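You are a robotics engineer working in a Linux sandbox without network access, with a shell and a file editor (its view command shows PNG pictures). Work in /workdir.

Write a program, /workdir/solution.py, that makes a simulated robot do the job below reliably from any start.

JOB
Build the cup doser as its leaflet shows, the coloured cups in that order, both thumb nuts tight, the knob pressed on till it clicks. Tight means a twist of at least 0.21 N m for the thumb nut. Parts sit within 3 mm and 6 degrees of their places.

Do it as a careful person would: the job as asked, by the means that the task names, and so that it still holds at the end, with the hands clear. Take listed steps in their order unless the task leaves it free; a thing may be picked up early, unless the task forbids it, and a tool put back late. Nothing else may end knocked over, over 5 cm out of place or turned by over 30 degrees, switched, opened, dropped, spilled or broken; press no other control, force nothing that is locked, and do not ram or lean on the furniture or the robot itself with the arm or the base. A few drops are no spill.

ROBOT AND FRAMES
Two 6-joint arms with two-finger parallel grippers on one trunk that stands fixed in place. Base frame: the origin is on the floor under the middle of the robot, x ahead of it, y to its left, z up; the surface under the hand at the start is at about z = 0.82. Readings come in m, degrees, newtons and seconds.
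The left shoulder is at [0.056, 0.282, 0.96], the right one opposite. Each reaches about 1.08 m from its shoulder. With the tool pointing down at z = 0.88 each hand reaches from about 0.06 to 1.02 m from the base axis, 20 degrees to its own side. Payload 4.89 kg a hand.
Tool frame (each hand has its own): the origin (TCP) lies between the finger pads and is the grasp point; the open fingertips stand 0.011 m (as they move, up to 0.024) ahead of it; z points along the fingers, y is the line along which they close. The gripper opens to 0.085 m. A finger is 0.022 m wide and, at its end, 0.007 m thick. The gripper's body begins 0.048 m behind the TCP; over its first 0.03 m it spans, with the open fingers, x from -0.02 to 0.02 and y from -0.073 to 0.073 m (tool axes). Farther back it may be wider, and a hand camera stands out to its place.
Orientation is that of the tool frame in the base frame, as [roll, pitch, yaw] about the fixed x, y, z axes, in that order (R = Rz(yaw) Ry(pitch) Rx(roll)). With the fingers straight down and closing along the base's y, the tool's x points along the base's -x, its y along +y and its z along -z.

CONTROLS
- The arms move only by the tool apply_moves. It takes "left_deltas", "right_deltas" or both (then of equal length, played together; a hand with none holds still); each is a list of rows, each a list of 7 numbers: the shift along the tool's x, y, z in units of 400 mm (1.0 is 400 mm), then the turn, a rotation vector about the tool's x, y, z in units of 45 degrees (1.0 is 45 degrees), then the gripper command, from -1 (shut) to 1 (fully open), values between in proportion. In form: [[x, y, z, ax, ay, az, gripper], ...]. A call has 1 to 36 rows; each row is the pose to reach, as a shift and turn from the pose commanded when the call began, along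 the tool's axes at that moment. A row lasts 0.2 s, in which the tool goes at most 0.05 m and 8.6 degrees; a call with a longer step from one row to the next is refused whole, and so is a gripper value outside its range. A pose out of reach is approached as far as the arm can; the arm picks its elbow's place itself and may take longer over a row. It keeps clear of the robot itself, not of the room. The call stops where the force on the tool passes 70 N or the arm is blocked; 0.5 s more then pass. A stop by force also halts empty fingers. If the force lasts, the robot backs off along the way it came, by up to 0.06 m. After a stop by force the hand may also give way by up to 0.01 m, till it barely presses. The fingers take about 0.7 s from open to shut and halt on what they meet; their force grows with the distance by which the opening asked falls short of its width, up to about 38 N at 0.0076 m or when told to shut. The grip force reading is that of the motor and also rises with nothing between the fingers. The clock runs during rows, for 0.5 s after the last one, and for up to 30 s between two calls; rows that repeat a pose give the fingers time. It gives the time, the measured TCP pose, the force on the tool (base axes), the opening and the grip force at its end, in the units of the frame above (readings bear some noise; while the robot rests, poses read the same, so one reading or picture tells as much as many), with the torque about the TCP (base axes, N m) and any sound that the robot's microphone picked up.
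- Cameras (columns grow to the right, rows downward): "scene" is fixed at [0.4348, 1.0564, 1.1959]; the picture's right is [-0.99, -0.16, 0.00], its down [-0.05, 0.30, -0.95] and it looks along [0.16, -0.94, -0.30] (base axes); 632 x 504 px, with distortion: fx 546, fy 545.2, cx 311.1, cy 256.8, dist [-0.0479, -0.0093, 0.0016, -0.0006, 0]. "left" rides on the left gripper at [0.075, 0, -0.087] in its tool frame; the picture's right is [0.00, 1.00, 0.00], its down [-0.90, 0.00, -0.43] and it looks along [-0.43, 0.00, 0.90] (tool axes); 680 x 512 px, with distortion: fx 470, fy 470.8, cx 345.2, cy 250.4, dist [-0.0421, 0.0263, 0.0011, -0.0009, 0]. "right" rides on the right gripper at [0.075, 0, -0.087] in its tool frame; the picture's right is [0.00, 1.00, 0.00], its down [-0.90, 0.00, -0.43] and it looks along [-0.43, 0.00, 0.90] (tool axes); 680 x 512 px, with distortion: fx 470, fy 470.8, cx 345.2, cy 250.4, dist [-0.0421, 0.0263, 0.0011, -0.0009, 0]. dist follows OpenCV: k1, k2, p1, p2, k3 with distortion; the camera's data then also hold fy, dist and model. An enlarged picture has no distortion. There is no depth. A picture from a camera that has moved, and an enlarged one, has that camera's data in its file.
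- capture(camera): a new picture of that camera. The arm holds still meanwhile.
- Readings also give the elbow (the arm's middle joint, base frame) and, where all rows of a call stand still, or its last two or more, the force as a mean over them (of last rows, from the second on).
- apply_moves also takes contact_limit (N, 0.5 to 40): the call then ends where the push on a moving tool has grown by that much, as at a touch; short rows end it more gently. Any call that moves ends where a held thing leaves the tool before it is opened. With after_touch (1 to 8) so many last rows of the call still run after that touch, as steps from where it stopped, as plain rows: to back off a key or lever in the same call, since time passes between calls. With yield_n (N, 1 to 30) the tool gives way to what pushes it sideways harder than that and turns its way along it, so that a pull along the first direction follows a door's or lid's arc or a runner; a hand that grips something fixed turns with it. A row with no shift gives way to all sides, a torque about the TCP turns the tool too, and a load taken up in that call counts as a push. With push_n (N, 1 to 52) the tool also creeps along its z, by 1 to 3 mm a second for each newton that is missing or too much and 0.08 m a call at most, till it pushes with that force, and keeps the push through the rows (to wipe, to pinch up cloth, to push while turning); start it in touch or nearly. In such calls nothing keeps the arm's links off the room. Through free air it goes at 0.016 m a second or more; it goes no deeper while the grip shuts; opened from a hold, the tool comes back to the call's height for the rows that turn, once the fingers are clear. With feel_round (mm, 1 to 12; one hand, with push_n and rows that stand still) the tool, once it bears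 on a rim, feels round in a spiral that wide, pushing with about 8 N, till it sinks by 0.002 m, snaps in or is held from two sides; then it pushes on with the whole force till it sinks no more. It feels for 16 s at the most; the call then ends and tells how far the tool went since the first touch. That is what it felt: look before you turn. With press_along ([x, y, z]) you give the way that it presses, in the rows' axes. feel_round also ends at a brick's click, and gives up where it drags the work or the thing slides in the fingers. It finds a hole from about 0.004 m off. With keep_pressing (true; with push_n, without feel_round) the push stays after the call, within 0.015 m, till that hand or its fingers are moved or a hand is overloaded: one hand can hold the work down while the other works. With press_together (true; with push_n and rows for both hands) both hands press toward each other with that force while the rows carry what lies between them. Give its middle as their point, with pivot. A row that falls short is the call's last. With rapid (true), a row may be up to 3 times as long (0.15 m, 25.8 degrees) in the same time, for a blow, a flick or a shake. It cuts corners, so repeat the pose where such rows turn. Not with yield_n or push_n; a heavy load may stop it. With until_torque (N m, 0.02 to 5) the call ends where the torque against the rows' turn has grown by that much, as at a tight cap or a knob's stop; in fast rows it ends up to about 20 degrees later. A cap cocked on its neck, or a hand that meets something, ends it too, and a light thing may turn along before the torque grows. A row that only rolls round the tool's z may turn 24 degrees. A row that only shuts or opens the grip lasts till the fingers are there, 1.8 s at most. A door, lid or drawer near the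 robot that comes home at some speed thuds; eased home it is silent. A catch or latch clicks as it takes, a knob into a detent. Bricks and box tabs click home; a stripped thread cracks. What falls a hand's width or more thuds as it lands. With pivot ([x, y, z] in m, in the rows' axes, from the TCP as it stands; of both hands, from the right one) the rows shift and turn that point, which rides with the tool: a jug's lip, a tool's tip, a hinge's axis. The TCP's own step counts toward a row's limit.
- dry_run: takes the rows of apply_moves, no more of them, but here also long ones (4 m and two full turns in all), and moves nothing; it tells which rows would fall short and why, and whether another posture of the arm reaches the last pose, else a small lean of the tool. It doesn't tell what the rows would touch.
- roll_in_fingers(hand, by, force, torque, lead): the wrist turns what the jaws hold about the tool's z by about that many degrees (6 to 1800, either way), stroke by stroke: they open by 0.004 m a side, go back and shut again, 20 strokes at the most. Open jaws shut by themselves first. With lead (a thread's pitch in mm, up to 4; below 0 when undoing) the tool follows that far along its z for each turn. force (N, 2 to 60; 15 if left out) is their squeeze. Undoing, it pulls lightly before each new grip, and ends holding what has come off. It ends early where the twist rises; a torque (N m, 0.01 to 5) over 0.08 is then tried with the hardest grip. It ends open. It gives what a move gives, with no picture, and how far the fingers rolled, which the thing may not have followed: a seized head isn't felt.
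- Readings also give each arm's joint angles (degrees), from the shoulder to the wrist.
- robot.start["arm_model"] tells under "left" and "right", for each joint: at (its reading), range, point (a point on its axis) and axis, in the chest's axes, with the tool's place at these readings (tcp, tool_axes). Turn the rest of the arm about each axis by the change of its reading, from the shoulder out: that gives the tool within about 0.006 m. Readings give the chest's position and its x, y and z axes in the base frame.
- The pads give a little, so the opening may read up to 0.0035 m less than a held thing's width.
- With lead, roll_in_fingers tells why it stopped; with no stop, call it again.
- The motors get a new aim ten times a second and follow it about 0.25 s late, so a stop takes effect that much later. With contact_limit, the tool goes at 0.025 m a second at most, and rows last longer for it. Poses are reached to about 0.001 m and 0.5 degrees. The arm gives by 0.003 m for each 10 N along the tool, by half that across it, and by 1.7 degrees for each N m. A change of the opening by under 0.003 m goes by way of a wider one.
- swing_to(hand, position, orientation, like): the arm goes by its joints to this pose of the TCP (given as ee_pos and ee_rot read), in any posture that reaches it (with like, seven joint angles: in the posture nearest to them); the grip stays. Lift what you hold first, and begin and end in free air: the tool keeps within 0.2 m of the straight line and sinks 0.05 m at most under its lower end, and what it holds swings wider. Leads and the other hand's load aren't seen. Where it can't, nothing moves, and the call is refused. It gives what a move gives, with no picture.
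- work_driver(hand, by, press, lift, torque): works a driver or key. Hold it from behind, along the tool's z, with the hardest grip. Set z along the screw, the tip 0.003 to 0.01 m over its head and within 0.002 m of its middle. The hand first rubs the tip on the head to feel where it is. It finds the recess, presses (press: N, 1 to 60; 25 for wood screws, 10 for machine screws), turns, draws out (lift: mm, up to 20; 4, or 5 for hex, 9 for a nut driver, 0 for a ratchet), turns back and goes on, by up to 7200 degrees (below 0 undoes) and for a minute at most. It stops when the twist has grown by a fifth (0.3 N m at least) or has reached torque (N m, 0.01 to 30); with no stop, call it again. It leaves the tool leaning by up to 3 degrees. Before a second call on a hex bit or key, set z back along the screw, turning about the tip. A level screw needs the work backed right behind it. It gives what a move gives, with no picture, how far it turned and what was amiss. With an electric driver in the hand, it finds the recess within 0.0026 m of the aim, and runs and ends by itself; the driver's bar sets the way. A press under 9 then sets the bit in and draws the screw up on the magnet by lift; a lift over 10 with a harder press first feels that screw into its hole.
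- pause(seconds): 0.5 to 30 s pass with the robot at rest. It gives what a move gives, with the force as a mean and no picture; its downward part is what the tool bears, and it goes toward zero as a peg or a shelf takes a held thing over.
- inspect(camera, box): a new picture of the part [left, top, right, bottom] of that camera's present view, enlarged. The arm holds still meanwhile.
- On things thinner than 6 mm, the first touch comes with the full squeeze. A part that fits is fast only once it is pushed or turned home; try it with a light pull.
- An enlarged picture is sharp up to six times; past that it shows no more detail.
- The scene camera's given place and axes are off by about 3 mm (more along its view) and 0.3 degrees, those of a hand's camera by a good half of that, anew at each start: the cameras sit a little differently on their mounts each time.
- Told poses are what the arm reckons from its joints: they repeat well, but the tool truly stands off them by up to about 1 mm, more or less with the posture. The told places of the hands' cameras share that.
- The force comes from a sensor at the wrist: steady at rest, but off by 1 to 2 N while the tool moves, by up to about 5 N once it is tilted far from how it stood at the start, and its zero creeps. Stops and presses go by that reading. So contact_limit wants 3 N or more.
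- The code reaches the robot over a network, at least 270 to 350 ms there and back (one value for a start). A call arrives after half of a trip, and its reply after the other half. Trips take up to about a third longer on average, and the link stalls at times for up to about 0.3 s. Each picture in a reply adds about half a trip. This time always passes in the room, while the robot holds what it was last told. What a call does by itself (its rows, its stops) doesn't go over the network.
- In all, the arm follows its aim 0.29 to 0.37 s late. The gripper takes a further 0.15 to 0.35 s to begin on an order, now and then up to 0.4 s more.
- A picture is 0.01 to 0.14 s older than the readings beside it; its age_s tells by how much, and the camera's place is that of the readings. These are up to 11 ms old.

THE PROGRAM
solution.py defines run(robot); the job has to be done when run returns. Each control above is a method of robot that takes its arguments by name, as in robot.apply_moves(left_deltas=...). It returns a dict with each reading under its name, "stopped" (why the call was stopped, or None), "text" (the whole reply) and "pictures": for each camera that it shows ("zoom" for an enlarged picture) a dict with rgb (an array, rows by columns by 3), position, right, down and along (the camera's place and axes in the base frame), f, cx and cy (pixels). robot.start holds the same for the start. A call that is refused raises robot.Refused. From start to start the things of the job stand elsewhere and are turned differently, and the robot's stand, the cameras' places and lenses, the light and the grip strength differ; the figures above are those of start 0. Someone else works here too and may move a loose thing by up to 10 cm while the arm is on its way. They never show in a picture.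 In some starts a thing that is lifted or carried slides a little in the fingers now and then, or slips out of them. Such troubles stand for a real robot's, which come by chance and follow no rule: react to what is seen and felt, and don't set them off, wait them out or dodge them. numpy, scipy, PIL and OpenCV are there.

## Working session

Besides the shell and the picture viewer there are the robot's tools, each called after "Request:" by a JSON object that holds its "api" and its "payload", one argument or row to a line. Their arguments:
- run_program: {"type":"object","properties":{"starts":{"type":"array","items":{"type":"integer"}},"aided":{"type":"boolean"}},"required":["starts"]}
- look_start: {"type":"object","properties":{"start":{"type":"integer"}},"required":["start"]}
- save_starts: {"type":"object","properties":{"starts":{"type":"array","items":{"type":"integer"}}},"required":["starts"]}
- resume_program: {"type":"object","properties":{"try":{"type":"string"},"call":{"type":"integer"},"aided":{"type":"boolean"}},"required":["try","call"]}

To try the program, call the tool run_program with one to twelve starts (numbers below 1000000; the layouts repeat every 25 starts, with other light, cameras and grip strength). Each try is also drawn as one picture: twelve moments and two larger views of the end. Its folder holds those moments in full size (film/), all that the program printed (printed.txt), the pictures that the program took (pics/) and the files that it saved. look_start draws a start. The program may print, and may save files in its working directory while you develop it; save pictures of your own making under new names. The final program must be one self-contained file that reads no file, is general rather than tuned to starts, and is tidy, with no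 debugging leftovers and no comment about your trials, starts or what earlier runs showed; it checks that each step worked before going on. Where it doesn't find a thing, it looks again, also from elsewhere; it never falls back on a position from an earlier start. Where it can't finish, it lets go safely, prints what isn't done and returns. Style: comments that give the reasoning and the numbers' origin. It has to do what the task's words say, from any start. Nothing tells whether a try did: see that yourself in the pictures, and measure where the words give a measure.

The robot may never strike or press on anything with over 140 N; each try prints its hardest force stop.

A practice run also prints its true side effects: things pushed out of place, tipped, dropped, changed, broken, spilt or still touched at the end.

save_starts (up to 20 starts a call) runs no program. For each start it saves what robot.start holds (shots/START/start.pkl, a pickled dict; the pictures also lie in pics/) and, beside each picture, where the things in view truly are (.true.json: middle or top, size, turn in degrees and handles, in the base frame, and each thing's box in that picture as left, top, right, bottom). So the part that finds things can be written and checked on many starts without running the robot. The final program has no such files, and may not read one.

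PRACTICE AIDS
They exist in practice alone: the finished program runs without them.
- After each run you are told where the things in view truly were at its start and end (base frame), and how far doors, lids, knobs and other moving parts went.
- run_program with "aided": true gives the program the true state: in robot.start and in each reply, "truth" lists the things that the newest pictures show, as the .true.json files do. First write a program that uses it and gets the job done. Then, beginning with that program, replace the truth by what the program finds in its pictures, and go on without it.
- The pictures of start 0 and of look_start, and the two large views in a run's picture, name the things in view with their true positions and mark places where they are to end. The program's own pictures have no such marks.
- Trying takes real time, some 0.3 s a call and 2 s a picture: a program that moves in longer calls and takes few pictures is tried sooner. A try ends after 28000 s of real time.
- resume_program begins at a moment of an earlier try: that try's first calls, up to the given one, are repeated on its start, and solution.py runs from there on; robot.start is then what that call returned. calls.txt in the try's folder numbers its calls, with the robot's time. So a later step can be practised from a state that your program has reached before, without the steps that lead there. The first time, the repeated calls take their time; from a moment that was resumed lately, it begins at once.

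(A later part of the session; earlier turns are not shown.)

```bash
cd /workdir && sed -n 1,330p src/h_job.py
```

```text
# ---------------------------------------------------------------- the job

class Step:
    """A part's place in the doser (mm, in the base's axes) and how it gets there.

    entry: the height at which it meets its pin or hole
    proud: how far above its place it comes to rest before it is screwed or pressed home
    tilts: the angles that the hand may have to its axis
    """

    def __init__(self, kind, x, y, z, entry=POST_TOP, proud=0, tilts=(-30, 20)):
        self.kind, self.place, self.tilts = kind, np.array([x, y, z]) * MM, tilts
        self.rise, self.proud = (entry - z) * MM, proud * MM


# The leaflet's panels in their order. The heights add up from the parts: collar 18, spacer 51, bridge 8.
PANELS = [
    [Step(COLLAR, 0, 0, 0)],
    [Step(WHEEL, 0, 0, 18)],
    [Step(CUP[colour], x, y, 0, entry=26) for colour, (x, y) in zip(('red', 'green', 'yellow') * 2, CUP_HOLES)],
    [Step(SPACER, 0, y, 0) for y in (POST_Y, -POST_Y)],
    [Step(BRIDGE, 0, 0, 51)],
    [Step(NUT, 0, y, 59, proud=7.4) for y in (POST_Y, -POST_Y)],
    [Step(KNOB, 0, 0, 60, proud=1.5, tilts=(-20, 10))],
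    # Unless the hand leans, the throat's bowl hides its spigot from the camera.
    [Step(THROAT, 0, -CUP_CIRCLE, 43, entry=59, tilts=(-30, -20))]]

TOUCH = 8  # N; well over the 2 N that the sensor is off by on the move
TIGHT = 0.21  # N m, as the job asks
LEAD = 1.25  # mm a turn, of the posts' M8 thread
SURE = {'metal': 0.3, 'black': 0.4}  # how well a part must match to be believed; coloured ones need 0.45


def believed(kind, score):
    return score > SURE.get(kind.colour, 0.45)


def squared(T, goal, period=0):
    """The goal pose of a part, turned about its axis (by whole periods, if any) to be nearest to T."""
    relative = goal[:3, :3].T @ T[:3, :3]
    spin = np.degrees(np.arctan2(relative[1, 0] - relative[0, 1], relative[0, 0] + relative[1, 1]))
    return goal @ pose(axes=turn('z', period * round(spin / period) if period else spin))


def close_to(T, goal, distance, degrees):
    miss = inverse(goal) @ T
    return (np.linalg.norm(miss[:3, 3]) < distance
            and Rotation.from_matrix(miss[:3, :3]).magnitude() < np.radians(degrees))


class Job:
    def __init__(self, robot):
        self.arms = [Arm(robot, 'left'), Arm(robot, 'right')]
        self.bench = None
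        self.todo = [step for panel in PANELS for step in panel]

    # ------------------------------------------------------------ moving about

    @staticmethod
    def parking(arm):
        return pose([0.38, arm.side * 0.5, 1.18], tool_axes(0))

    def parked(self, arm):
        return apart(arm.T[:3, 3], self.parking(arm)[:3, 3]) < 0.02

    def travel(self, arm, goal):
        """Take one hand to a pose by a free way, with the other hand out of the way."""
        for other in self.arms:
            if other is not arm and not self.parked(other):
                self.drive(other, self.parking(other))
        self.drive(arm, goal)

    def drive(self, arm, goal):
        route = plan_route(self.bench, arm, goal)
        if route is None and arm.T[2, 3] < self.bench.at(0, 0, 250)[2]:  # it may stand in a tight spot
            arm.move(shifted(arm.T, 0.04 * UP + 0.02 * unit(arm.shoulder - arm.T[:3, 3])), contact_limit=TOUCH)
            route = plan_route(self.bench, arm, goal)
        if route is None:
            raise Mishap('no free way for the %s hand' % arm.name)
        if not arm.move(*route, pace=0.03 if arm.load else 0.045):
            raise Mishap('the %s hand was stopped: %s' % (arm.name, arm.reply['stopped']))

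    @staticmethod
    def settle(arm, goal):
        """Go to a pose nearby. The arm lands up to 1 mm off, but its readings tell by how much."""
        for _ in range(3):
            if not arm.move(goal, pace=0.01):
                raise Mishap('the %s hand was stopped: %s' % (arm.name, arm.reply['stopped']))
            if close_to(arm.T, goal, 0.25 * MM, 0.17):
                break

    @staticmethod
    def feel_to(arm, goal):
        """Go slowly to a pose where the fingers have little room."""
        if not arm.move(goal, pace=0.005, contact_limit=TOUCH) and not close_to(arm.T, goal, 2 * MM, 2):
            raise Mishap('the fingers met something')

    def arms_for(self, point):
        """The arms with a cost each for working at a point, the best first."""
        return sorted([(3 * apart(arm.shoulder, point) + 0.4 * self.parked(arm), arm) for arm in self.arms],
                      key=lambda item: item[0])

    def view(self, arm, target, distances, yaws, pitches, radius=None):
        """A list of one picture of a target, from the first of the given viewpoints that has room; or of none."""
        poses = np.array([viewpoint(target, distance, yaw, pitch)
                          for distance in distances for yaw in yaws for pitch in pitches])
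        free = (self.bench.arm_room(arm, poses) > 0.015) & (self.bench.finger_room(poses, OPEN) > 0.015)
        if not free.any():
            return []
        arm.opening = OPEN
        self.travel(arm, poses[free.argmax()])
        return [arm.look(target, radius) if radius else arm.look()]

    def two_views(self, target, distances, radius=None):
        """Pictures of a target from two sides, at about a right angle."""
        arm = self.arms_for(target)[0][1]
        first = 1 if tool_angles(arm.T)[0] > 0 else -1
        return [picture for side in (first, -first) for picture in self.view(
            arm, target, distances, side * np.array([50, 35, 65, 20, 85, 5]), (-10, -18, 0, -28), radius)]

    # ------------------------------------------------------------ looking

    def find_base(self):
        left, right = self.arms
        right.move(self.parking(right))
        level = pose([0.6, 0.1, 0.82 - BENCH_Z * MM])  # the bench is at about 0.82
        for x, y in ((0.5, 0.12), (0.6, 0.12), (0.5, 0.3), (0.5, -0.1), (0.4, 0.12)):
            left.move(pose([x, y, 1.2], tool_axes(0)))
            pictures = [left.look()]
            base = Thing(BASE, spot(pictures, Picture.tone, level, base_look, range(-12, 13, 4)))
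            fit(base, pictures, (10, 10, 3, 0.05, 0.05, 5), reach=6 * MM)
            if edge_share(base, pictures)[0] > 0.4:
                self.bench = Bench(base)
                return
        raise Trouble('the base is not to be seen')

    def tune(self, arm):
        """Calibrate an arm's camera on the base. The first arm tells where the base is; the second follows it."""
        target, pictures = self.bench.at(0, 0, 20), []
        for yaw, pitch, distance in ((0, 10, 0.3), (-80, 0, 0.27), (0, -15, 0.25), (80, 0, 0.27)):
            pictures += self.view(arm, target, [distance], [yaw * arm.side, yaw * arm.side / 2], [pitch])
        base = Thing(BASE, self.bench.base.T)
        calibrate(arm, base, pictures)
        log('tuned', '%.2f' % edge_share(base, pictures)[0], base.T[:3, 3].round(4))
        if edge_share(base, pictures)[0] < 0.4:
            raise Trouble('the %s camera does not bear out the base' % arm.name)
        arm.white = white_of(base, pictures)
        if arm is self.arms[0]:
            self.bench = Bench(base)
        else:
            arm.bias = self.bench.base.T[:3, 3] - base.T[:3, 3]
            arm.note(arm.reply)

    def sweep(self, arm, shift=0):
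        """Overlapping pictures of one arm's half of the bench."""
        return [picture for k, y in enumerate(range(100, 600, 95)) for picture in self.view(
            arm, self.bench.at((85, 55)[k % 2], arm.side * (y + shift), -20), (0.33, 0.37),
            (90 * arm.side, 60 * arm.side), (14, 0))]

    def take_stock(self, pictures, shunned=()):
        """Forget the loose parts that the pictures do not bear out, and find what they show of the lost ones."""
        bench = self.bench
        if not pictures:
            return
        for part in bench.loose():
            if part.T is not None:
                others = bench.things(part)
                thing = fit(Thing(part.shape, part.T), pictures, (2, 2, 1, 2, 2, 2), others=others)
                share, count = edge_share(thing, pictures, others)
                if count > 30 and share < 0.3:
                    part.lose()
        # Plain colours first: what is known is left out of the search for the rest.
        for kind in (WHEEL, BRIDGE, *CUP.values(), KNOB, COLLAR, SPACER, THROAT, NUT):
            wanted = [part for part in bench.parts if part.shape is kind and part.T is None]
            if not wanted:
                continue
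            if kind.period:
                found = [find_flat(bench, kind, pictures)]
            else:
                places = suspects(bench, kind, pictures, len(wanted) + (10 if kind.colour == 'metal' else 3))
                found = [recognise(bench, kind, place, pictures, 0.75 * kind.size + 4 * MM) for place in places]
            for thing, score in sorted(found, key=lambda item: -item[1]):
                log('stock', kind.name, '%.2f' % score, thing and thing.middle.round(3), thing and '%.0f' % lean(thing.T))
                if wanted and believed(kind, score + 0.08):  # a close look will judge more strictly
                    taken = [other.middle for other in bench.things() if other.shape.size < 0.06]
                    if kind.period or all(np.linalg.norm(thing.middle - p) > 18 * MM for p in [*taken, *shunned]):
                        part = min(wanted, key=lambda p: 1 if p.last_seen is None else apart(p.last_seen, thing.middle))
                        part.T = thing.T
                        wanted.remove(part)

    def close_look(self, part):
        """Measure a part from two sides. Tells whether it is there."""
        kind, others = part.shape, self.bench.things(part)
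        if kind.period:
            pictures = self.two_views(part.middle, (0.3, 0.34))
            thing = fit(Thing(kind, part.T), pictures, (6, 6, 3, 3, 3, 4), others=others, reach=5 * MM)
            score = edge_share(thing, pictures, others)[0]
        else:
            pictures = self.two_views(part.middle, (0.24, 0.29), 0.06)
            thing, score = recognise(self.bench, kind, part.middle, pictures, 12 * MM, part)
        log('close', kind.name, 'score %.2f' % score, thing and 'lean %.0f' % lean(thing.T), thing and thing.middle.round(4))
        show(pictures, [thing], others)
        if believed(kind, score):
            part.T = thing.T
        return believed(kind, score)

    def locate(self, part):
        """Measure a part closely; if it is not where it was, look round there, then everywhere."""
        shunned = []
        for attempt in range(6):
            if part.T is not None:
                if self.close_look(part):
                    return
                part.lose()
                shunned += [part.last_seen] * (attempt > 0)
            if attempt < 2 and part.last_seen is not None:
                arm = self.arms_for(part.last_seen)[0][1]
                target = np.array([*part.last_seen[:2], self.bench.at(0, 0)[2]])
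                self.take_stock([picture for yaw in (70, 0, -70) for picture in self.view(
                    arm, target, (0.36, 0.32), (yaw, 0.6 * yaw), (10, 0, -12))], shunned)
            if part.T is None:
                self.take_stock([picture for arm in self.arms for picture in self.sweep(arm, -30 * (attempt % 3))],
                                shunned)
        raise Trouble('the %s is not to be found' % part.shape.name)

    # ------------------------------------------------------------ handling

    def grasp(self, part, plan):
        arm, others = plan.arm, self.bench.things(part)
        arm.opening, part.T, part.taken_from = plan.opening, plan.start, plan.start
        self.travel(arm, shifted(plan.take, 0.05 * way_in(plan.take)))
        # Someone may have moved it meanwhile.
        pictures = [arm.look()]
        seen = fit(Thing(part.shape, part.T), pictures, (2, 2, 0.3, 0.5, 0.5, 0.5), others=others)
        share, shift = edge_share(seen, pictures, others)[0], seen.middle - part.middle
        log('hover', 'share %.2f' % share, (shift / MM).round(1))
        show(pictures, [seen], others)
        if share < 0.3 or np.linalg.norm(shift) > 3 * MM:
            raise Mishap('the %s has moved' % part.shape.name)
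        goal = shifted(plan.take, shift * [1, 1, 0])
        arm.move(shifted(goal, 0.03 * way_in(goal)), pace=0.015)
        self.feel_to(arm, goal)
        arm.grip(0)
        log('grip', 'gap %.1f of %.1f' % (arm.gap / MM, plan.hold.width / MM), 'miss', ((arm.T[:3, 3] - goal[:3, 3]) / MM).round(1), arm.force.round(1), arm.reply[arm.name + '_grasp_force'])
        # The pads give, so the opening reads up to 3.5 mm less than the width.
        if not -4.5 * MM < arm.gap - plan.hold.width < 2 * MM:
            raise Mishap('the fingers did not close on the %s as they should' % part.shape.name)
        # The pads centre the part, but do not make up for where the hand landed along them.
        arm.load, arm.grasp = part, shifted(inverse(plan.take) @ part.T, (inverse(arm.T) @ goal)[:3, 3] * [1, 0, 1])

    def lift(self, arm):
        """Raise the held part straight up, off any pin and out of any hole."""
        part, rises = arm.load, np.arange(0.025, 0.11, 0.01)
        skin = carry(part.T, part.shape.skin)
        clear = self.bench.room(skin + rises[:, None, None] * UP, part).min(axis=1) > 6 * MM
        if not arm.move(shifted(arm.T, rises[clear.argmax()] * UP), pace=0.01):
            raise Mishap('the %s did not come up' % part.shape.name)

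    def measure_load(self, arm):
        """Measure how the part sits in the fingers, for it may have slid. Gives the picture, if that shows it."""
        part, picture = arm.load, arm.look()
        others, axes = self.bench.things(part), arm.T[:3, :3]
        pads = carry(arm.T, [0, 0, fingertip(arm.gap) - 8 * MM])

        # The pads hold it centred and square; it can only slide and swivel between them.
        across, spin = unit(np.cross(axes[:, 1], pads - picture.eye)), 0.3 if part.shape is BRIDGE else 3

        def tried(slide, swivel, slack, swell):
            start = nudged(part.T, np.concatenate([slide * MM * across, np.radians(swivel) * axes[:, 1]]), pads)
            thing = fit(Thing(part.shape, start), [picture], (*slack, spin), axes, others, swell=swell)
            return edge_share(thing, [picture], others)[0], thing

        # The apparent size tells the distance to 2 mm only, so it is believed only if the part has slid.
        share, thing = tried(0, 0, (0.6, 1, 1.2, 0.4, 2), 0.04)
        if share < 0.6:
            found = [tried(slide, swivel, (2.5, 1, 2.5, 0.4, 4), 0.012)
                     for slide in range(-12, 13, 3) for swivel in (-24, -12, 0, 12, 24)]
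            share, thing = max([(share + 0.08, thing), *found], key=lambda item: item[0])
            log('slid?', '%.2f' % share)
        log('in hand', 'share %.2f' % share, (axes.T @ (thing.middle - part.middle) / MM).round(1), (axes.T @ Rotation.from_matrix(thing.T[:3, :3] @ part.T[:3, :3].T).as_rotvec(degrees=True)).round(1))
        show([picture], [thing], others)
        if share < 0.3:
            return None
        arm.grasp, part.T = inverse(arm.T) @ thing.T, thing.T
        return picture

    @staticmethod
    def let_go(arm):
        """Open the fingers a little and draw them straight off the part."""
        arm.load = None
        arm.grip(arm.gap + 2 * MM + RELEASE)
        arm.move(shifted(arm.T, 0.045 * way_in(arm.T)), pace=0.015)

    def set_down(self, arm, goal):
        part = arm.load
        self.travel(arm, shifted(goal @ inverse(arm.grasp), 0.03 * UP))
        if self.measure_load(arm):
            goal = squared(part.T, goal)
            arm.move(shifted(goal @ inverse(arm.grasp), 8 * MM * UP), pace=0.01)
        arm.move(shifted(arm.T, (goal[2, 3] - part.T[2, 3] - 5 * MM) * UP), pace=0.003, contact_limit=4)
        log('down', arm.reply['stopped'] and 'touch', ((part.T[:3, 3] - goal[:3, 3]) / MM).round(1), arm.force.round(1))
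        self.let_go(arm)

    def recover(self):
        """After a mishap: get the hands free and clear."""
        for arm in self.arms:
            if arm.load:
                self.lift(arm)
                self.set_down(arm, plan_set_aside(self.bench, arm))
            elif arm.T[2, 3] < self.bench.at(0, 0, 130)[2]:
                if arm.opening == 0 and arm.gap > 4 * MM:
                    arm.grip(arm.gap + 2 * MM + RELEASE)
                arm.move(shifted(arm.T, 0.05 * way_in(arm.T)), pace=0.015)

    # ------------------------------------------------------------ building

    def built(self, *kinds):
        return [part for part in self.bench.built if part.shape in kinds]

    def askew(self, kind):
        """By how much the wheel or the bridge is turned from its place."""
        return wrapped(heading(self.built(kind)[0].T) - heading(self.bench.base.T), kind.period)

    def about_spindle(self, degrees):
        return self.bench.base.T @ pose(axes=turn('z', degrees)) @ inverse(self.bench.base.T)

    def read_wheel(self, pictures):
        """Measure how the wheel stands with its cups; it turns freely."""
        turning = self.built(WHEEL, *CUP.values())
        rest = [thing for thing in self.bench.things() if thing not in turning]
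```

```bash
cd /workdir && sed -n 330,640p src/h_job.py; cat src/i_run.py
```

```text
        rest = [thing for thing in self.bench.things() if thing not in turning]

        def tried(angle):
            things = [Thing(part.shape, self.about_spindle(angle) @ part.T) for part in turning]
            fit(things[0], pictures, (0.7, 0.7, 0.5, 0.2, 0.2, 3), others=rest + things, reach=2.5 * MM,
                riders=things[1:])
            shares, counts = zip(*(edge_share(thing, pictures, rest + things) for thing in things))
            return np.dot(shares, counts) / max(sum(counts), 1), things

        share, things = tried(0)
        if share < 0.7:  # its rim and hub fit at any angle and give a share of about a half
            share, things = max([(share + 0.05, things), *map(tried, range(-28, 29, 4))], key=lambda item: item[0])
        for part, thing in zip(turning, things):
            part.T = thing.T
        log('wheel', ((things[0].T[:3, 3] - self.bench.base.T[:3, 3]) / MM).round(2), 'askew %.2f' % self.askew(WHEEL), 'share %.2f' % share)

    def seat(self, step, picture=None):
        """Where a step's part is to end. A picture taken close by tells it better than the memory."""
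        base, others = Thing(BASE, self.bench.base.T), self.bench.things()[1:]
        carrier = WHEEL if step.kind in CUP.values() else BRIDGE if step.kind is THROAT else None
        if not carrier:
            if picture:
                fit(base, [picture], (0.6, 0.6, 0.5, 0.02, 0.02, 0.05), others=others, reach=1.5 * MM)
                log('base', ((base.T[:3, 3] - self.bench.base.T[:3, 3]) / MM).round(2), '%.2f %d' % edge_share(base, [picture], others))
            return base.T @ pose(step.place)
        thing = self.built(carrier)[0]
        if picture and carrier is WHEEL:
            self.read_wheel([picture])
        elif picture:
            fit(thing, [picture], (0.7, 0.7, 0.5, 0.2, 0.2, 0.3), others=others, reach=2 * MM)
        frame = pose([*thing.T[:2, 3], base.T[2, 3]], turn('z', heading(base.T) + self.askew(carrier)))
        return frame @ pose(step.place)

    def on_seat(self, part, step, proud):
        """Is a part, as last measured, in its place or at most so proud of it? The job allows 3 mm and 6 degrees."""
        kind, seat = part.shape, self.seat(step)
        off = part.middle - carry(seat, kind.middle)
        upright = lean(part.T) < 5 or (kind.two_ended and lean(part.T) > 175)
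        square = kind is not BRIDGE or abs(wrapped(heading(part.T) - heading(seat))) < 5
        return upright and square and np.hypot(*off[:2]) < 2.5 * MM and -2.5 * MM < off[2] < proud + 2.5 * MM

    def seen_on_seat(self, arm, part, step, proud):
        """Does a picture from where the hand is show a part in its place, or so proud of it?"""
        pictures, others = [arm.look()], self.bench.things(part)
        if part.shape in CUP.values():  # it may have turned the wheel as it went in
            self.read_wheel(pictures)
        thing = Thing(part.shape, shifted(squared(part.T, self.seat(step), part.shape.period), proud * UP))
        fit(thing, pictures, (0.7, 0.7, 2, 1, 1, 2), others=others)
        share = edge_share(thing, pictures, others)[0]
        log('check', part.shape.name, 'share %.2f' % share, ((thing.middle - carry(self.seat(step), part.shape.middle)) / MM).round(1), 'lean %.1f' % lean(thing.T))
        show(pictures, [thing], others)
        return share > 0.35 and self.on_seat(thing, step, proud)

    def put_in(self, arm, put, step):
        """Lower the held part onto its pin or into its hole, till it is felt and seen to rest there."""
        part = arm.load
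        for _ in range(4):
            self.travel(arm, shifted(put, (step.rise + 0.022) * UP))
            picture = self.measure_load(arm)
            if not picture:
                raise Mishap('the %s is not seen in the fingers' % part.shape.name)
            goal = squared(part.T, self.seat(step, picture), part.shape.period)
            if not close_to(goal @ inverse(arm.grasp), put, 5 * MM, 6):  # it has slid, so the hand needs other room
                goal = plan_put(self.bench, arm, [(0, goal)])
                if goal is None:
                    break
                put = goal @ inverse(arm.grasp)
                continue

            def lowered():
                # The arm gives 3 mm for 10 N, so aiming 2 mm too deep presses only lightly.
                arm.move(shifted(arm.T, (goal[2, 3] - part.T[2, 3] - 2 * MM) * UP), pace=0.005, contact_limit=TOUCH)
                log('lowered', arm.reply['stopped'] and 'touch', ((part.T[:3, 3] - goal[:3, 3]) / MM).round(1), arm.force.round(1), arm.heard)
                deep_enough = part.T[2, 3] - goal[2, 3] < step.proud + 3.5 * MM
                return deep_enough and self.seen_on_seat(arm, part, step, step.proud)

            self.settle(arm, shifted(goal @ inverse(arm.grasp), (step.rise + 4 * MM) * UP))
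            if lowered():
                return
            arm.play([arm.row(arm.T, arm.T)] * 3, push_n=TOUCH, feel_round=3,
                     press_along=(arm.T[:3, :3].T @ -UP).tolist())
            log('felt', tail(arm.reply), ((part.T[:3, 3] - goal[:3, 3]) / MM).round(1), arm.force.round(1))
            if lowered():
                return
            arm.move(shifted(arm.T, (goal[2, 3] + step.rise + 0.022 - part.T[2, 3]) * UP), pace=0.01)
        raise Mishap('the %s does not go in' % part.shape.name)

    def come_over(self, tool, opening):
        """Bring the hand that reaches it best to 20 mm above a tool pose."""
        arm = next((arm for _, arm in self.arms_for(tool[:3, 3]) if arm.reaches(tool)), None)
        if arm is None:
            raise Trouble('the doser is out of reach')
        arm.opening = opening
        self.travel(arm, shifted(tool, 0.02 * UP))
        return arm

    def tighten(self, nut, step):
        """Run a nut down its thread with a light grip, then twist it tight with the hardest."""
        width = np.ptp(NUT.hull[:, 0])
        # Each spell of three turns takes the fingertips from 7 mm to 3 mm above the bridge.
        tool = pose(self.seat(step)[:3, 3] + (7 * MM + fingertip(width)) * UP, tool_axes(0))
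        arm = self.come_over(tool, width + 14 * MM)
        self.feel_to(arm, tool)
        margins = itertools.chain((1.25, 1.25), itertools.repeat(1.1))  # a weak grip may not reach the full margin
        for _ in range(8):
            self.settle(arm, tool)
            if not arm.screw(1080, LEAD) or not self.seen_on_seat(arm, nut, step, 0):
                continue
            self.settle(arm, shifted(tool, -3 * MM * UP))
            zero, twists = arm.twist, [0, 0]
            arm.grip(0)
            # The twist grows by about 0.01 N m a degree till the pads ride over a corner. It is read
            # at rest, but wavers, so it counts only as far as two readings bear it out.
            while len(twists) < 21 and sorted(twists)[-2] < 1.25 * TIGHT:
                arm.move(arm.T @ pose(axes=turn('z', 4 if twists[-1] < 1.25 * TIGHT else 1.5)))
                twists.append(arm.twist - zero)
            log('twists', np.round(twists, 2), arm.reply[arm.name + '_grasp_force'], arm.heard)
            arm.grip(width + 14 * MM)
            if sorted(twists)[-2] >= next(margins) * TIGHT:
                arm.move(shifted(arm.T, 0.04 * UP), pace=0.015)
                return
        raise Mishap('the thumb nut does not get tight')

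    def press(self, knob, step):
        """Press the knob home with the shut fingertips, unless it has clicked already."""
        if any('snap' in arm.heard or 'click' in arm.heard for arm in self.arms):
            return
        tool = pose(self.seat(step)[:3, 3] + (KNOB.height + fingertip(0)) * UP, tool_axes(0))
        arm = self.come_over(tool, 0)
        arm.move(shifted(tool, -0.01 * UP), pace=0.003, contact_limit=25)  # its catch takes at about 5 N
        log('pressed', arm.reply['stopped'] and 'touch', ((arm.T[:3, 3] - tool[:3, 3]) / MM).round(1), arm.force.round(1), arm.heard)
        arm.move(shifted(tool, 0.03 * UP), pace=0.01)
        arm.grip(OPEN)
        if not self.seen_on_seat(arm, knob, step, 0):
            raise Mishap('the knob is not home')

    def make_room(self, part):
        """Move a loose neighbour away from a part that cannot be gripped."""
        neighbours = [other for other in self.bench.loose()
                      if other is not part and other.T is not None and not other.shape.period]
        for other in sorted(neighbours, key=lambda other: apart(other.middle, part.middle)):
            if apart(other.middle, part.middle) < 0.13:
                self.locate(other)
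                plan = plan_regrasp(self.bench, self.arms_for(other.middle), other, other.middle, part.middle)
                if plan:
                    return self.shift(other, plan)
        raise Trouble('there is no room to grip the %s' % part.shape.name)

    def shift(self, part, plan):
        log('shift', part.shape.name, plan.arm.name, 'tilt', plan.hold.tilt, 'cost %.1f' % plan.cost, tool_angles(plan.take).round(), tool_angles(plan.put).round(), 'to', plan.goal[:3, 3].round(3), 'lean %.0f' % lean(plan.goal))
        self.grasp(part, plan)
        self.lift(plan.arm)
        self.set_down(plan.arm, plan.goal)

    def bring(self, part, step):
        """Bring a part to its seat, or else set it down better. Tells whether it is on its seat."""
        arms, seat = self.arms_for(part.middle), self.seat(step)
        plan = plan_carry(self.bench, arms, part, [(0, seat)], step.tilts)
        if not plan:
            plan = plan_regrasp(self.bench, arms, part, seat[:3, 3])
            if plan:
                part.failures.append((plan.arm, plan.hold.tilt))
                self.shift(part, plan)
            else:
                self.make_room(part)
            return False
        arm = plan.arm
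        log('plan', arm.name, 'tilt', plan.hold.tilt, 'cost %.1f' % plan.cost, tool_angles(plan.take).round(), tool_angles(plan.put).round())
        part.failures.append((arm, plan.hold.tilt))  # should another attempt be needed, it is to differ
        for hand in self.arms:
            hand.heard = ''
        self.grasp(part, plan)
        self.lift(arm)
        self.put_in(arm, plan.put, step)
        self.let_go(arm)
        return self.seen_on_seat(arm, part, step, step.proud)

    def persist(self, attempt, failure, times=12):
        """Repeat an attempt till it tells of success; after a mishap, get the hands free first."""
        upset = False
        for _ in range(times):
            try:
                if upset:
                    self.recover()
                    upset = False
                if attempt():
                    return
            except Mishap as mishap:
                print('Trying again:', mishap)
                upset = True
        raise Trouble(failure)

    def install(self, step, panel):
        kind, place = step.kind, self.seat(step)[:3, 3]
        part = min((part for part in self.bench.loose() if part.shape is kind),
                   key=lambda part: np.inf if part.T is None else apart(part.middle, place))

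        def attempt():
            last = part.last_seen if part.T is None else part.middle
            if last is not None and kind in CUP.values() and apart(last, self.bench.at(0, 0)) < 0.1:
                self.read_wheel(self.view_doser())  # a cup has fallen on it or caught in it
            self.bench.perches = [(kind, shifted(self.seat(other), share * other.proud * UP)) for other in panel
                                  if other in self.todo for share in ((0, 0.5, 1) if kind is NUT else [0])]
            if part.T is None and last is not None and apart(last, place) < 0.02:
                part.T = self.seat(step)  # it may have fallen into place
            self.locate(part)
            if not (self.on_seat(part, step, step.proud) or self.bring(part, step)):
                return False
            if kind is NUT:
                self.tighten(part, step)
            if kind is KNOB:
                self.press(part, step)
            return True

        self.persist(attempt, 'the %s could not be put in' % kind.name)
        if kind is not WHEEL:
            part.T = squared(part.T, self.seat(step), kind.period)
        self.bench.built.append(part)
        self.todo.remove(step)

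    def view_doser(self):
        return self.two_views(self.bench.at(0, 0, 40), (0.27, 0.32))

    def true_wheel(self):
        """Turn the wheel back by one of its cups if it has moved. Gives pictures of the doser."""
        # A degree moves a cup by 0.84 mm, and the play of cup and wheel adds up to 0.9 mm.
        pictures, limits = [], itertools.chain((1.5, 1.5, 2), itertools.repeat(2.4))

        def attempt():
            pictures[:] = self.view_doser()
            self.read_wheel(pictures)
            askew = self.askew(WHEEL)
            if abs(askew) < next(limits):
                return True
            plans = [(plan_carry(self.bench, self.arms_for(cup.middle), cup, [(0, cup.T)], (-30, 20)), cup)
                     for cup in self.built(*CUP.values())]
            plan, cup = min(plans, key=lambda item: item[0].cost if item[0] else np.inf)
            if plan:
                log('turn back', '%.1f' % askew, cup.shape.name, tool_angles(plan.take).round())
                cup.failures.append((plan.arm, plan.hold.tilt))
                self.grasp(cup, plan)
                plan.arm.load = None
                angles = np.linspace(0, -askew - 0.7 * np.sign(askew), 5)[1:]  # and on, to take up the play
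                plan.arm.move(*(self.about_spindle(angle) @ plan.arm.T for angle in angles),
                              pace=0.003, contact_limit=TOUCH)
                self.let_go(plan.arm)
                for part in self.built(WHEEL, *CUP.values()):
                    part.T = self.about_spindle(-askew) @ part.T
            return False

        self.persist(attempt, 'the wheel stands askew', 6)
        return pictures

    def review(self, pictures):
        """The built parts that the pictures show not to be in their places."""
        amiss = []
        for part in self.bench.built:
            others = self.bench.things(part)
            thing = fit(Thing(part.shape, part.T), pictures, (1, 1, 1, 1, 1, 1), others=others, reach=2 * MM)
            share, count = edge_share(thing, pictures, others)
            log('review', part.shape.name, '%.2f %d' % (share, count), ((thing.middle - part.middle) / MM).round(1))
            if count > 30 and (share < 0.25 or not close_to(thing.T, part.T, 3 * MM, 6)):
                amiss.append(part.shape.name)
        show(pictures, self.bench.built, self.bench.things())
        return amiss

    def prepare(self):
        self.find_base()
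        pictures = []
        for arm in self.arms:
            self.tune(arm)
            pictures += self.sweep(arm)
        self.take_stock(pictures)

    def build(self):
        for panel in PANELS:
            for step in panel:
                if step in self.todo:
                    checkpoint(self, step.kind.name)
                    self.install(step, panel)
            if panel[0].kind in CUP.values() and not self.built(SPACER):
                self.true_wheel()
        amiss = self.review(self.true_wheel())
        if amiss:
            raise Trouble('these are no longer seen in their places: ' + ', '.join(amiss))

    def withdraw(self):
        """Set down whatever is held and take the hands clear."""

        def attempt():
            self.recover()
            for arm in self.arms:
                arm.opening = OPEN
                if not self.parked(arm):
                    self.drive(arm, self.parking(arm))
            return True

        if self.bench:
            self.persist(attempt, 'the hands could not be taken clear', 3)



def run(robot):
    job = Job(robot)
    try:
        job.prepare()
        job.build()
        print('The doser is built.')
    except Trouble as trouble:
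        print('Stopped, because %s.' % trouble)
        print('Not done:', ', '.join(step.kind.name for step in job.todo) or 'the last check')
    try:
        job.withdraw()
    except Trouble as trouble:
        print('Stopped, because %s.' % trouble)
```

```bash
cd /workdir && cat src/e_bench.py src/f_find.py
```

```text
# ---------------------------------------------------------------- the bench

FAR = 0.04


def finger_points(gap):
    """Points on both fingers, in the tool's axes. They thicken towards their roots."""
    sections = ((0, 11, 7.5), (9, 11, 8), (18, 11, 10), (29, 12, 16), (40, 16, 25), (52, 20, 32))
    return np.array([(x * half * MM, side * (gap / 2 + y * thick * MM), fingertip(gap) - back * MM)
                     for back, half, thick in sections
                     for x in (-1, 0, 1) for y in (0, 1) for side in (-1, 1)])


# Balls (x, y, z, radius) that enclose the hand from its palm to the wrist, in the tool's axes.
HAND_BALLS = MM * np.array(
    [(0, y, z, 21) for y in (-53, -27, 0, 27, 53) for z in (-69, -95)]
    + [(0, 0, z, 43) for z in (-112, -140, -170)] + [(0, 0, z, 48) for z in (-205, -242, -270)]
    + [(50, 0, -115, 18), (80, 0, -100, 28)])


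class Bench:
    """Where everything stands."""

    def __init__(self, base):
        self.base = base
        self.ground = Thing(GROUND, base.T)
        self.fixtures = [Thing(shape, base.T) for shape in FIXTURES] + [Thing(LEAFLET, base.T @ LEAFLET_POSE)]
        self.parts = [Thing(kind) for kind in
                      (COLLAR, WHEEL, *CUP.values(), *CUP.values(), SPACER, SPACER, BRIDGE, NUT, NUT, KNOB, THROAT)]
        self.built = []
        self.perches = []  # poses on pins and in holes in which the part being fitted may have come to rest

    def at(self, x, y, z=0):
        """A point given in millimetres in the base's axes."""
        return carry(self.ground.T, np.array([x, y, z]) * MM)

    def things(self, without=None):
        return [self.base] + [p for p in self.parts if p.T is not None and p is not without]

    def loose(self):
        return [part for part in self.parts if part not in self.built]

    def room(self, points, without=None, radius=0.0, ground=True):
        """How far points are from anything else; more than FAR is not told apart."""
        least = np.full(points.shape[:-1], FAR + np.max(radius))
        if not points.size:
            return least
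        low, high = points.reshape(-1, 3).min(axis=0), points.reshape(-1, 3).max(axis=0)
        for thing in self.things(without) + self.fixtures + [self.ground] * ground:
            hull = carry(thing.T, thing.shape.hull)
            first, last = hull.min(axis=0) - least.max(), hull.max(axis=0) + least.max()
            if (first < high).all() and (last > low).all():
                near = ((points > first) & (points < last)).all(axis=-1)
                least[near] = np.minimum(least[near], thing.shape.distance(carry(inverse(thing.T), points[near])))
        return np.minimum(least - radius, FAR)

    def arm_room(self, arm, poses, without=None, reached=False):
        """For tool poses, the room round the hand (without fingers) and the arm; -1 if not easily reached."""
        easy, elbow, outer, knuckle, wrist = arm.links(poses)
        easy |= reached
        joints = [a + share * (b - a) for a, b, shares in (
            (wrist, knuckle, (0.5, 1, 1.15)), (knuckle, outer, (0.5, 1, 1.15)), (outer, elbow, (0.15, 0.3, 0.5)))
            for share in shares]
        balls = np.concatenate([placed(poses, HAND_BALLS[:, :3]), np.stack(joints, axis=1)], axis=1)
        radius = np.concatenate([HAND_BALLS[:, 3], np.full(len(joints), 0.052)])
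        room = np.full(len(poses), -1.0)
        room[easy] = self.room(balls[easy], without, radius).min(axis=1)
        return room

    def finger_room(self, poses, gap, without=None, ground=True):
        return self.room(placed(poses, finger_points(gap)), without, ground=ground).min(axis=1)

    def height(self, points, without=None):
        """The height of what a part would rest on at these places: bench, board, base, wheel or bridge."""
        x, y, _ = np.moveaxis(carry(inverse(self.ground.T), points) / MM, -1, 0)
        on_board = (x > BOARD_X[0]) & (x < BOARD_X[1]) & (y > BOARD_Y[0]) & (y < BOARD_Y[1])
        z = self.ground.T[2, 3] + np.where(on_board, BOARD_Z, BENCH_Z) * MM
        for thing in self.things(without):
            if thing.shape in (BASE, WHEEL, BRIDGE):
                x, y, _ = np.moveaxis(carry(inverse(thing.T), points), -1, 0)
                if thing.shape is WHEEL:
                    over, top = np.hypot(x, y) < WHEEL.hull[:, 0].max(), 8 * MM
                else:
                    (_, length), (_, width), (_, top) = thing.shape.blocks[0]
                    over = (np.abs(x) < length) & (np.abs(y) < width)
                z = np.where(over, np.maximum(z, thing.T[2, 3] + top), z)
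        return z


def placed(poses, points):
    """Points carried by each of many poses."""
    return np.einsum('nij,mj->nmi', poses[:, :3, :3], points) + poses[:, None, :3, 3]


# ---------------------------------------------------------------- finding things

PITCH = 2 * MM  # of the views from above


def from_above(pictures, image_of, frame, xs, ys):
    """The pictures laid on the plane z = 0 of a frame, one layer each; NaN where one sees nothing."""
    layers = []
    for picture in pictures:
        view, seen = picture.flat(image_of(picture), frame, xs, ys)
        view[~seen] = np.nan
        layers.append(view)
    return np.array(layers)


def merged(layers):
    """The mean of the layers that see a place; elsewhere the mean of all."""
    count = np.isfinite(layers).sum(axis=0)
    return np.where(count > 0, np.nansum(layers, axis=0) / np.maximum(count, 1), np.nanmean(layers)).astype(np.float32)


def base_look(x, y):
    look = np.zeros(x.shape + (3,))
    look[(np.abs(x) < 74) & (np.abs(y) < 125)] = 1
    look[np.hypot(x - OUTLET[0], y - OUTLET[1]) < OUTLET[3]] = -1
    look[(x > STRIPE[0]) & (x < STRIPE[1]) & (y > STRIPE[2]) & (y < STRIPE[3])] = (1, -1, -1)
    return look, (np.abs(x) < 80) & (np.abs(y) < 131)


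def wheel_look(x, y):
    holes = np.any([np.hypot(x - a, y - b) < 12.85 for a, b in CUP_HOLES], axis=0)
    return (np.hypot(x, y) < 72) - 2.0 * holes, np.hypot(x, y) < 80


def bridge_look(x, y):
    holes = (np.hypot(x, y + CUP_CIRCLE) < 10.4) | (np.hypot(x, y) < 6.6)
    return ((np.abs(x) < 21) & (np.abs(y) < 122)) - 1.0 * holes, (np.abs(x) < 29) & (np.abs(y) < 130)


def spot(pictures, image_of, frame, look_of, yaws):
    """The pose in the plane z = 0 of a frame at which a flat pattern matches best."""
    half = 68
    xs, ys = np.arange(-150, 200) * PITCH, np.arange(-340, 340) * PITCH
    view = merged(from_above(pictures, image_of, frame, xs, ys))
    # A trace of ripple keeps the match defined where the view is blank.
    view += np.random.default_rng(0).normal(0, 0.03, view.shape).astype(np.float32)
    offsets = np.arange(-half, half + 1) * PITCH / MM
    grid = np.stack(np.meshgrid(offsets, offsets, indexing='ij'), axis=-1)
    found = []
    for yaw in yaws:
        look, mask = look_of(*np.moveaxis(grid @ turn('z', yaw)[:2, :2], -1, 0))
        match = cv2.matchTemplate(view, look.astype(np.float32), cv2.TM_CCOEFF_NORMED, mask=mask.astype(np.uint8))
        _, value, _, (column, row) = cv2.minMaxLoc(np.nan_to_num(match, posinf=0))
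        found.append((value, frame @ pose([xs[row + half], ys[column + half], 0], turn('z', yaw))))
    return max(found, key=lambda item: item[0])[1]


def find_flat(bench, kind, pictures):
    """The wheel or the bridge where it matches best, and how well (0 to 1)."""
    image_of, look_of, yaws, spins = {
        WHEEL: (lambda p: p.tone().mean(axis=-1), wheel_look, range(-30, 30, 6), [0]),
        BRIDGE: (lambda p: p.likeness('navy'), bridge_look, range(-90, 90, 4), [0, 180])}[kind]
    best, others = (None, 0.0), bench.things()
    # As a rule it lies level on the bench, the board or its rests; if dropped, higher up and aslant.
    for height, slant in ((BOARD_Z, 2), (-8, 12), (15, 12), (40, 12), (65, 12)):
        T = spot(pictures, image_of, shifted(bench.ground.T, (height + 8) * MM * UP), look_of, yaws)
        for spin, rise in itertools.product(spins, (-10, 0, 12)):
            thing = Thing(kind, T @ pose((rise - 8) * MM * UP, turn('z', spin)))
            for reach in (10, 5)[slant < 5:]:
                fit(thing, pictures, (10, 10, slant, slant, slant, 5), others=others, reach=reach * MM)
            best = max(best, (thing, edge_share(thing, pictures, others)[0]), key=lambda item: item[1])
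        if best[1] > 0.55:
            break
    return best


def edge_tensor(picture):
    """The products of the slopes, scaled so that faint edges count as much as bold ones."""
    gx, gy = picture.slopes
    terms = np.stack([(a * b).sum(axis=-1) for a, b in ((gx, gx), (gy, gy), (gx, gy))], axis=-1)
    return cv2.GaussianBlur(terms / (terms[..., :1] + terms[..., 1:2] + (2 * picture.faint) ** 2), (0, 0), 1.5)


def suspects(bench, kind, pictures, count, without=None):
    """Places where there is most sign of a kind that no known thing accounts for."""
    metal = kind.colour == 'metal'

    def evidence(picture):
        free = 1 - picture.fingers
        for thing in bench.things(without):
            if thing.shape.size < 0.06:
                free &= 1 - picture.covered_by(carry(thing.T, thing.shape.hull))
            elif metal:  # a part may lie on a large thing, so only its edges are left out
                for pixel in picture.project(outline(picture, thing)[0]).astype(int).tolist():
                    cv2.circle(free, pixel, 3, 0, -1)
        free = cv2.erode(free, None, iterations=5 if metal else 2)
        return edge_tensor(picture) * free[..., None] if metal else picture.likeness(kind.colour) * free

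    frame = shifted(bench.ground.T, -8 * MM * UP)
    xs, ys = np.arange(-50, 180) * PITCH, np.arange(-320, 321) * PITCH
    points = carry(frame, np.stack(np.meshgrid(xs, ys, [0.0], indexing='ij'), axis=-1)[:, :, 0])
    free = ~((xs[:, None] > 0.229) & (ys > -0.16))  # the leaflet stands there, and then the bench ends
    for shape in FIXTURES:
        free &= shape.distance(carry(inverse(bench.ground.T), points)) > 5 * MM
    if kind.colour == 'black':  # so is the floor in the shadow before the bench
        free[xs < -0.085] = False
    if metal:  # the print on the board's label is all edges
        free[np.ix_(xs < -0.048, (ys > 0.3) & (ys < 0.435))] = False
    layers = from_above(pictures, evidence, frame, xs, ys)
    seen, sigma = np.isfinite(layers), 0.55 * kind.size / PITCH
    layers[:, ~free] = 0
    if metal:
        # Metal has the grey of the bench. It is told by edges that run every way; straight ones do not count.
        pooled = [cv2.GaussianBlur(np.nan_to_num(layer), (0, 0), sigma) for layer in layers]
        xx, yy, xy = np.moveaxis(pooled, -1, 0)
        layers, seen = 4 * (xx + yy - np.hypot(xx - yy, 2 * xy)), seen[..., 0]
    view = (np.where(seen, layers, 0).sum(axis=0) / np.maximum(seen.sum(axis=0), 1)).astype(np.float32)
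    if not metal:
        # A blob of the part's size curves down every way; a long edge or a wide area does not.
        smooth = cv2.GaussianBlur(view, (0, 0), sigma)
        xx, yy, xy = (cv2.Sobel(smooth, cv2.CV_32F, *by, scale=sigma ** 2 / 4) for by in ((2, 0), (0, 2), (1, 1)))
        view = -(xx + yy) - 0.7 * np.hypot(xx - yy, 2 * xy)
    view[~free] = 0
    places = []
    while len(places) < count and view.max() > 0.02:
        row, column = np.unravel_index(view.argmax(), view.shape)
        places.append(points[row, column])
        cv2.circle(view, (int(column), int(row)), int((kind.size + 4 * MM) / PITCH), 0, -1)
    return places


def colour_match(thing, pictures):
    """How well a thing's outline is filled with its colour, and holds all of it (0 to 1)."""
    values, kind = [], thing.shape
    for picture in pictures:
        if picture.shows(thing.middle[None])[0]:
            body = picture.covered_by(carry(thing.T, kind.hull))
            away = cv2.distanceTransform(1 - body, cv2.DIST_L2, 3) / picture.scale(thing.middle)
            like, free = picture.likeness(kind.colour), picture.fingers == 0
            halo = (away > 1.5 * MM) & (away < 7 * MM) & free
            spill = like[halo].mean() if halo.any() and kind.colour not in ('metal', 'white') else 0
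            values.append(min(like[(body > 0) & free].sum() / max((body * free).sum(), 1) / 0.7, 1) * (1 - spill))
    return float(np.mean(values)) if values else 0.0


def resting_heights(bench, kind, axes, places, without):
    """The heights of a part's middle when it is let down at these places."""
    hull = (kind.hull - kind.middle) @ axes.T
    return (bench.height(places[:, None] + hull, without) - hull[:, 2]).max(axis=1)


def recognise(bench, kind, near, pictures, spread, without=None):
    """The pose of a round part near a point that the pictures bear out best, and how well (0 to 1)."""
    pictures = [p for p in pictures if p.shows(near[None])[0]]
    offsets = np.arange(-spread, spread + 1e-6, 2 * MM)
    places = near + np.array([(x, y, 0) for x in offsets for y in offsets])
    others = bench.things(without)

    def best_place(axes):
        middles = places.copy()
        middles[:, 2] = resting_heights(bench, kind, axes, places, without)
        centre = np.array([near[0], near[1], np.median(middles[:, 2])])
        thing, total = Thing(kind, pose(centre - axes @ kind.middle, axes)), np.zeros(len(places))
        for picture in pictures:
            points, tangents = kind.edges(carry(inverse(thing.T), picture.eye))
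            points = carry(thing.T, points)
            pixels = picture.project(points)
            dx, dy = (picture.project(points + MM * tangents @ axes.T) - pixels).T
            direction = np.round(np.arctan2(dx, -dy) * 8 / np.pi).astype(int) % 8
            maps, shrink = picture.rough_edges
            moved = pixels + (picture.project(middles) - picture.project(centre))[:, None]
            index = np.clip((moved + 0.5) * shrink + 1, 0, np.array(maps.shape[:0:-1]) - 1).astype(int)
            total += maps[direction, index[..., 1], index[..., 0]].sum(axis=1, dtype=float) / np.sqrt(len(points))
        return total.max(), pose(middles[total.argmax()] - axes @ kind.middle, axes)

    def judged(T, perched=False):
        thing = fit(Thing(kind, T), pictures, (4, 4, 2, 8, 8, 8), others=others, reach=2.5 * MM)
        share, count = edge_share(thing, pictures, others)
        rests = resting_heights(bench, kind, thing.T[:3, :3], thing.middle + ring(3 * MM, 6), without)
        aloft = max(rests.min() - thing.middle[2], thing.middle[2] - rests.max(), 1.5 * MM) - 1.5 * MM
        match = colour_match(thing, pictures) / (1 if perched else 1 + (aloft / (5 * MM)) ** 2)
        # Of two poses that fit equally well, the one that explains more edges is the better.
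        return (share - 0.3) * np.sqrt(count) * match, thing, share * match

    def best_of(leans, yaw_step, keep):
        found = []
        for angle in leans:
            if angle <= 90 or not kind.two_ended:
                yaws = range(0, 360, yaw_step) if angle % 180 else [0]
                rough = sorted((best_place(turn('z', yaw) @ turn('y', angle)) for yaw in yaws), key=lambda r: -r[0])
                found += rough[:1] + [r for r in rough if r[1][:3, 2] @ rough[0][1][:3, 2] < 0][:1]
        return [judged(T) for _, T in sorted(found, key=lambda r: -r[0])[:keep]]

    if not pictures:
        return None, 0.0
    found = best_of((0, 180, kind.lying), 15, 4)
    found += [judged(T, True) for shape, T in bench.perches if shape is kind and apart(T[:3, 3], near) < spread + 0.03]
    # On a step, such as the board's edge, a part may lean at any angle.
    if np.ptp(bench.height(near + ring(spread + kind.size / 2, 12), without)) > 0:
        found += best_of((15, 30, 45, 60, 105, 135, 160), 30, 4)
    return max(found, key=lambda item: item[0])[1:]
```

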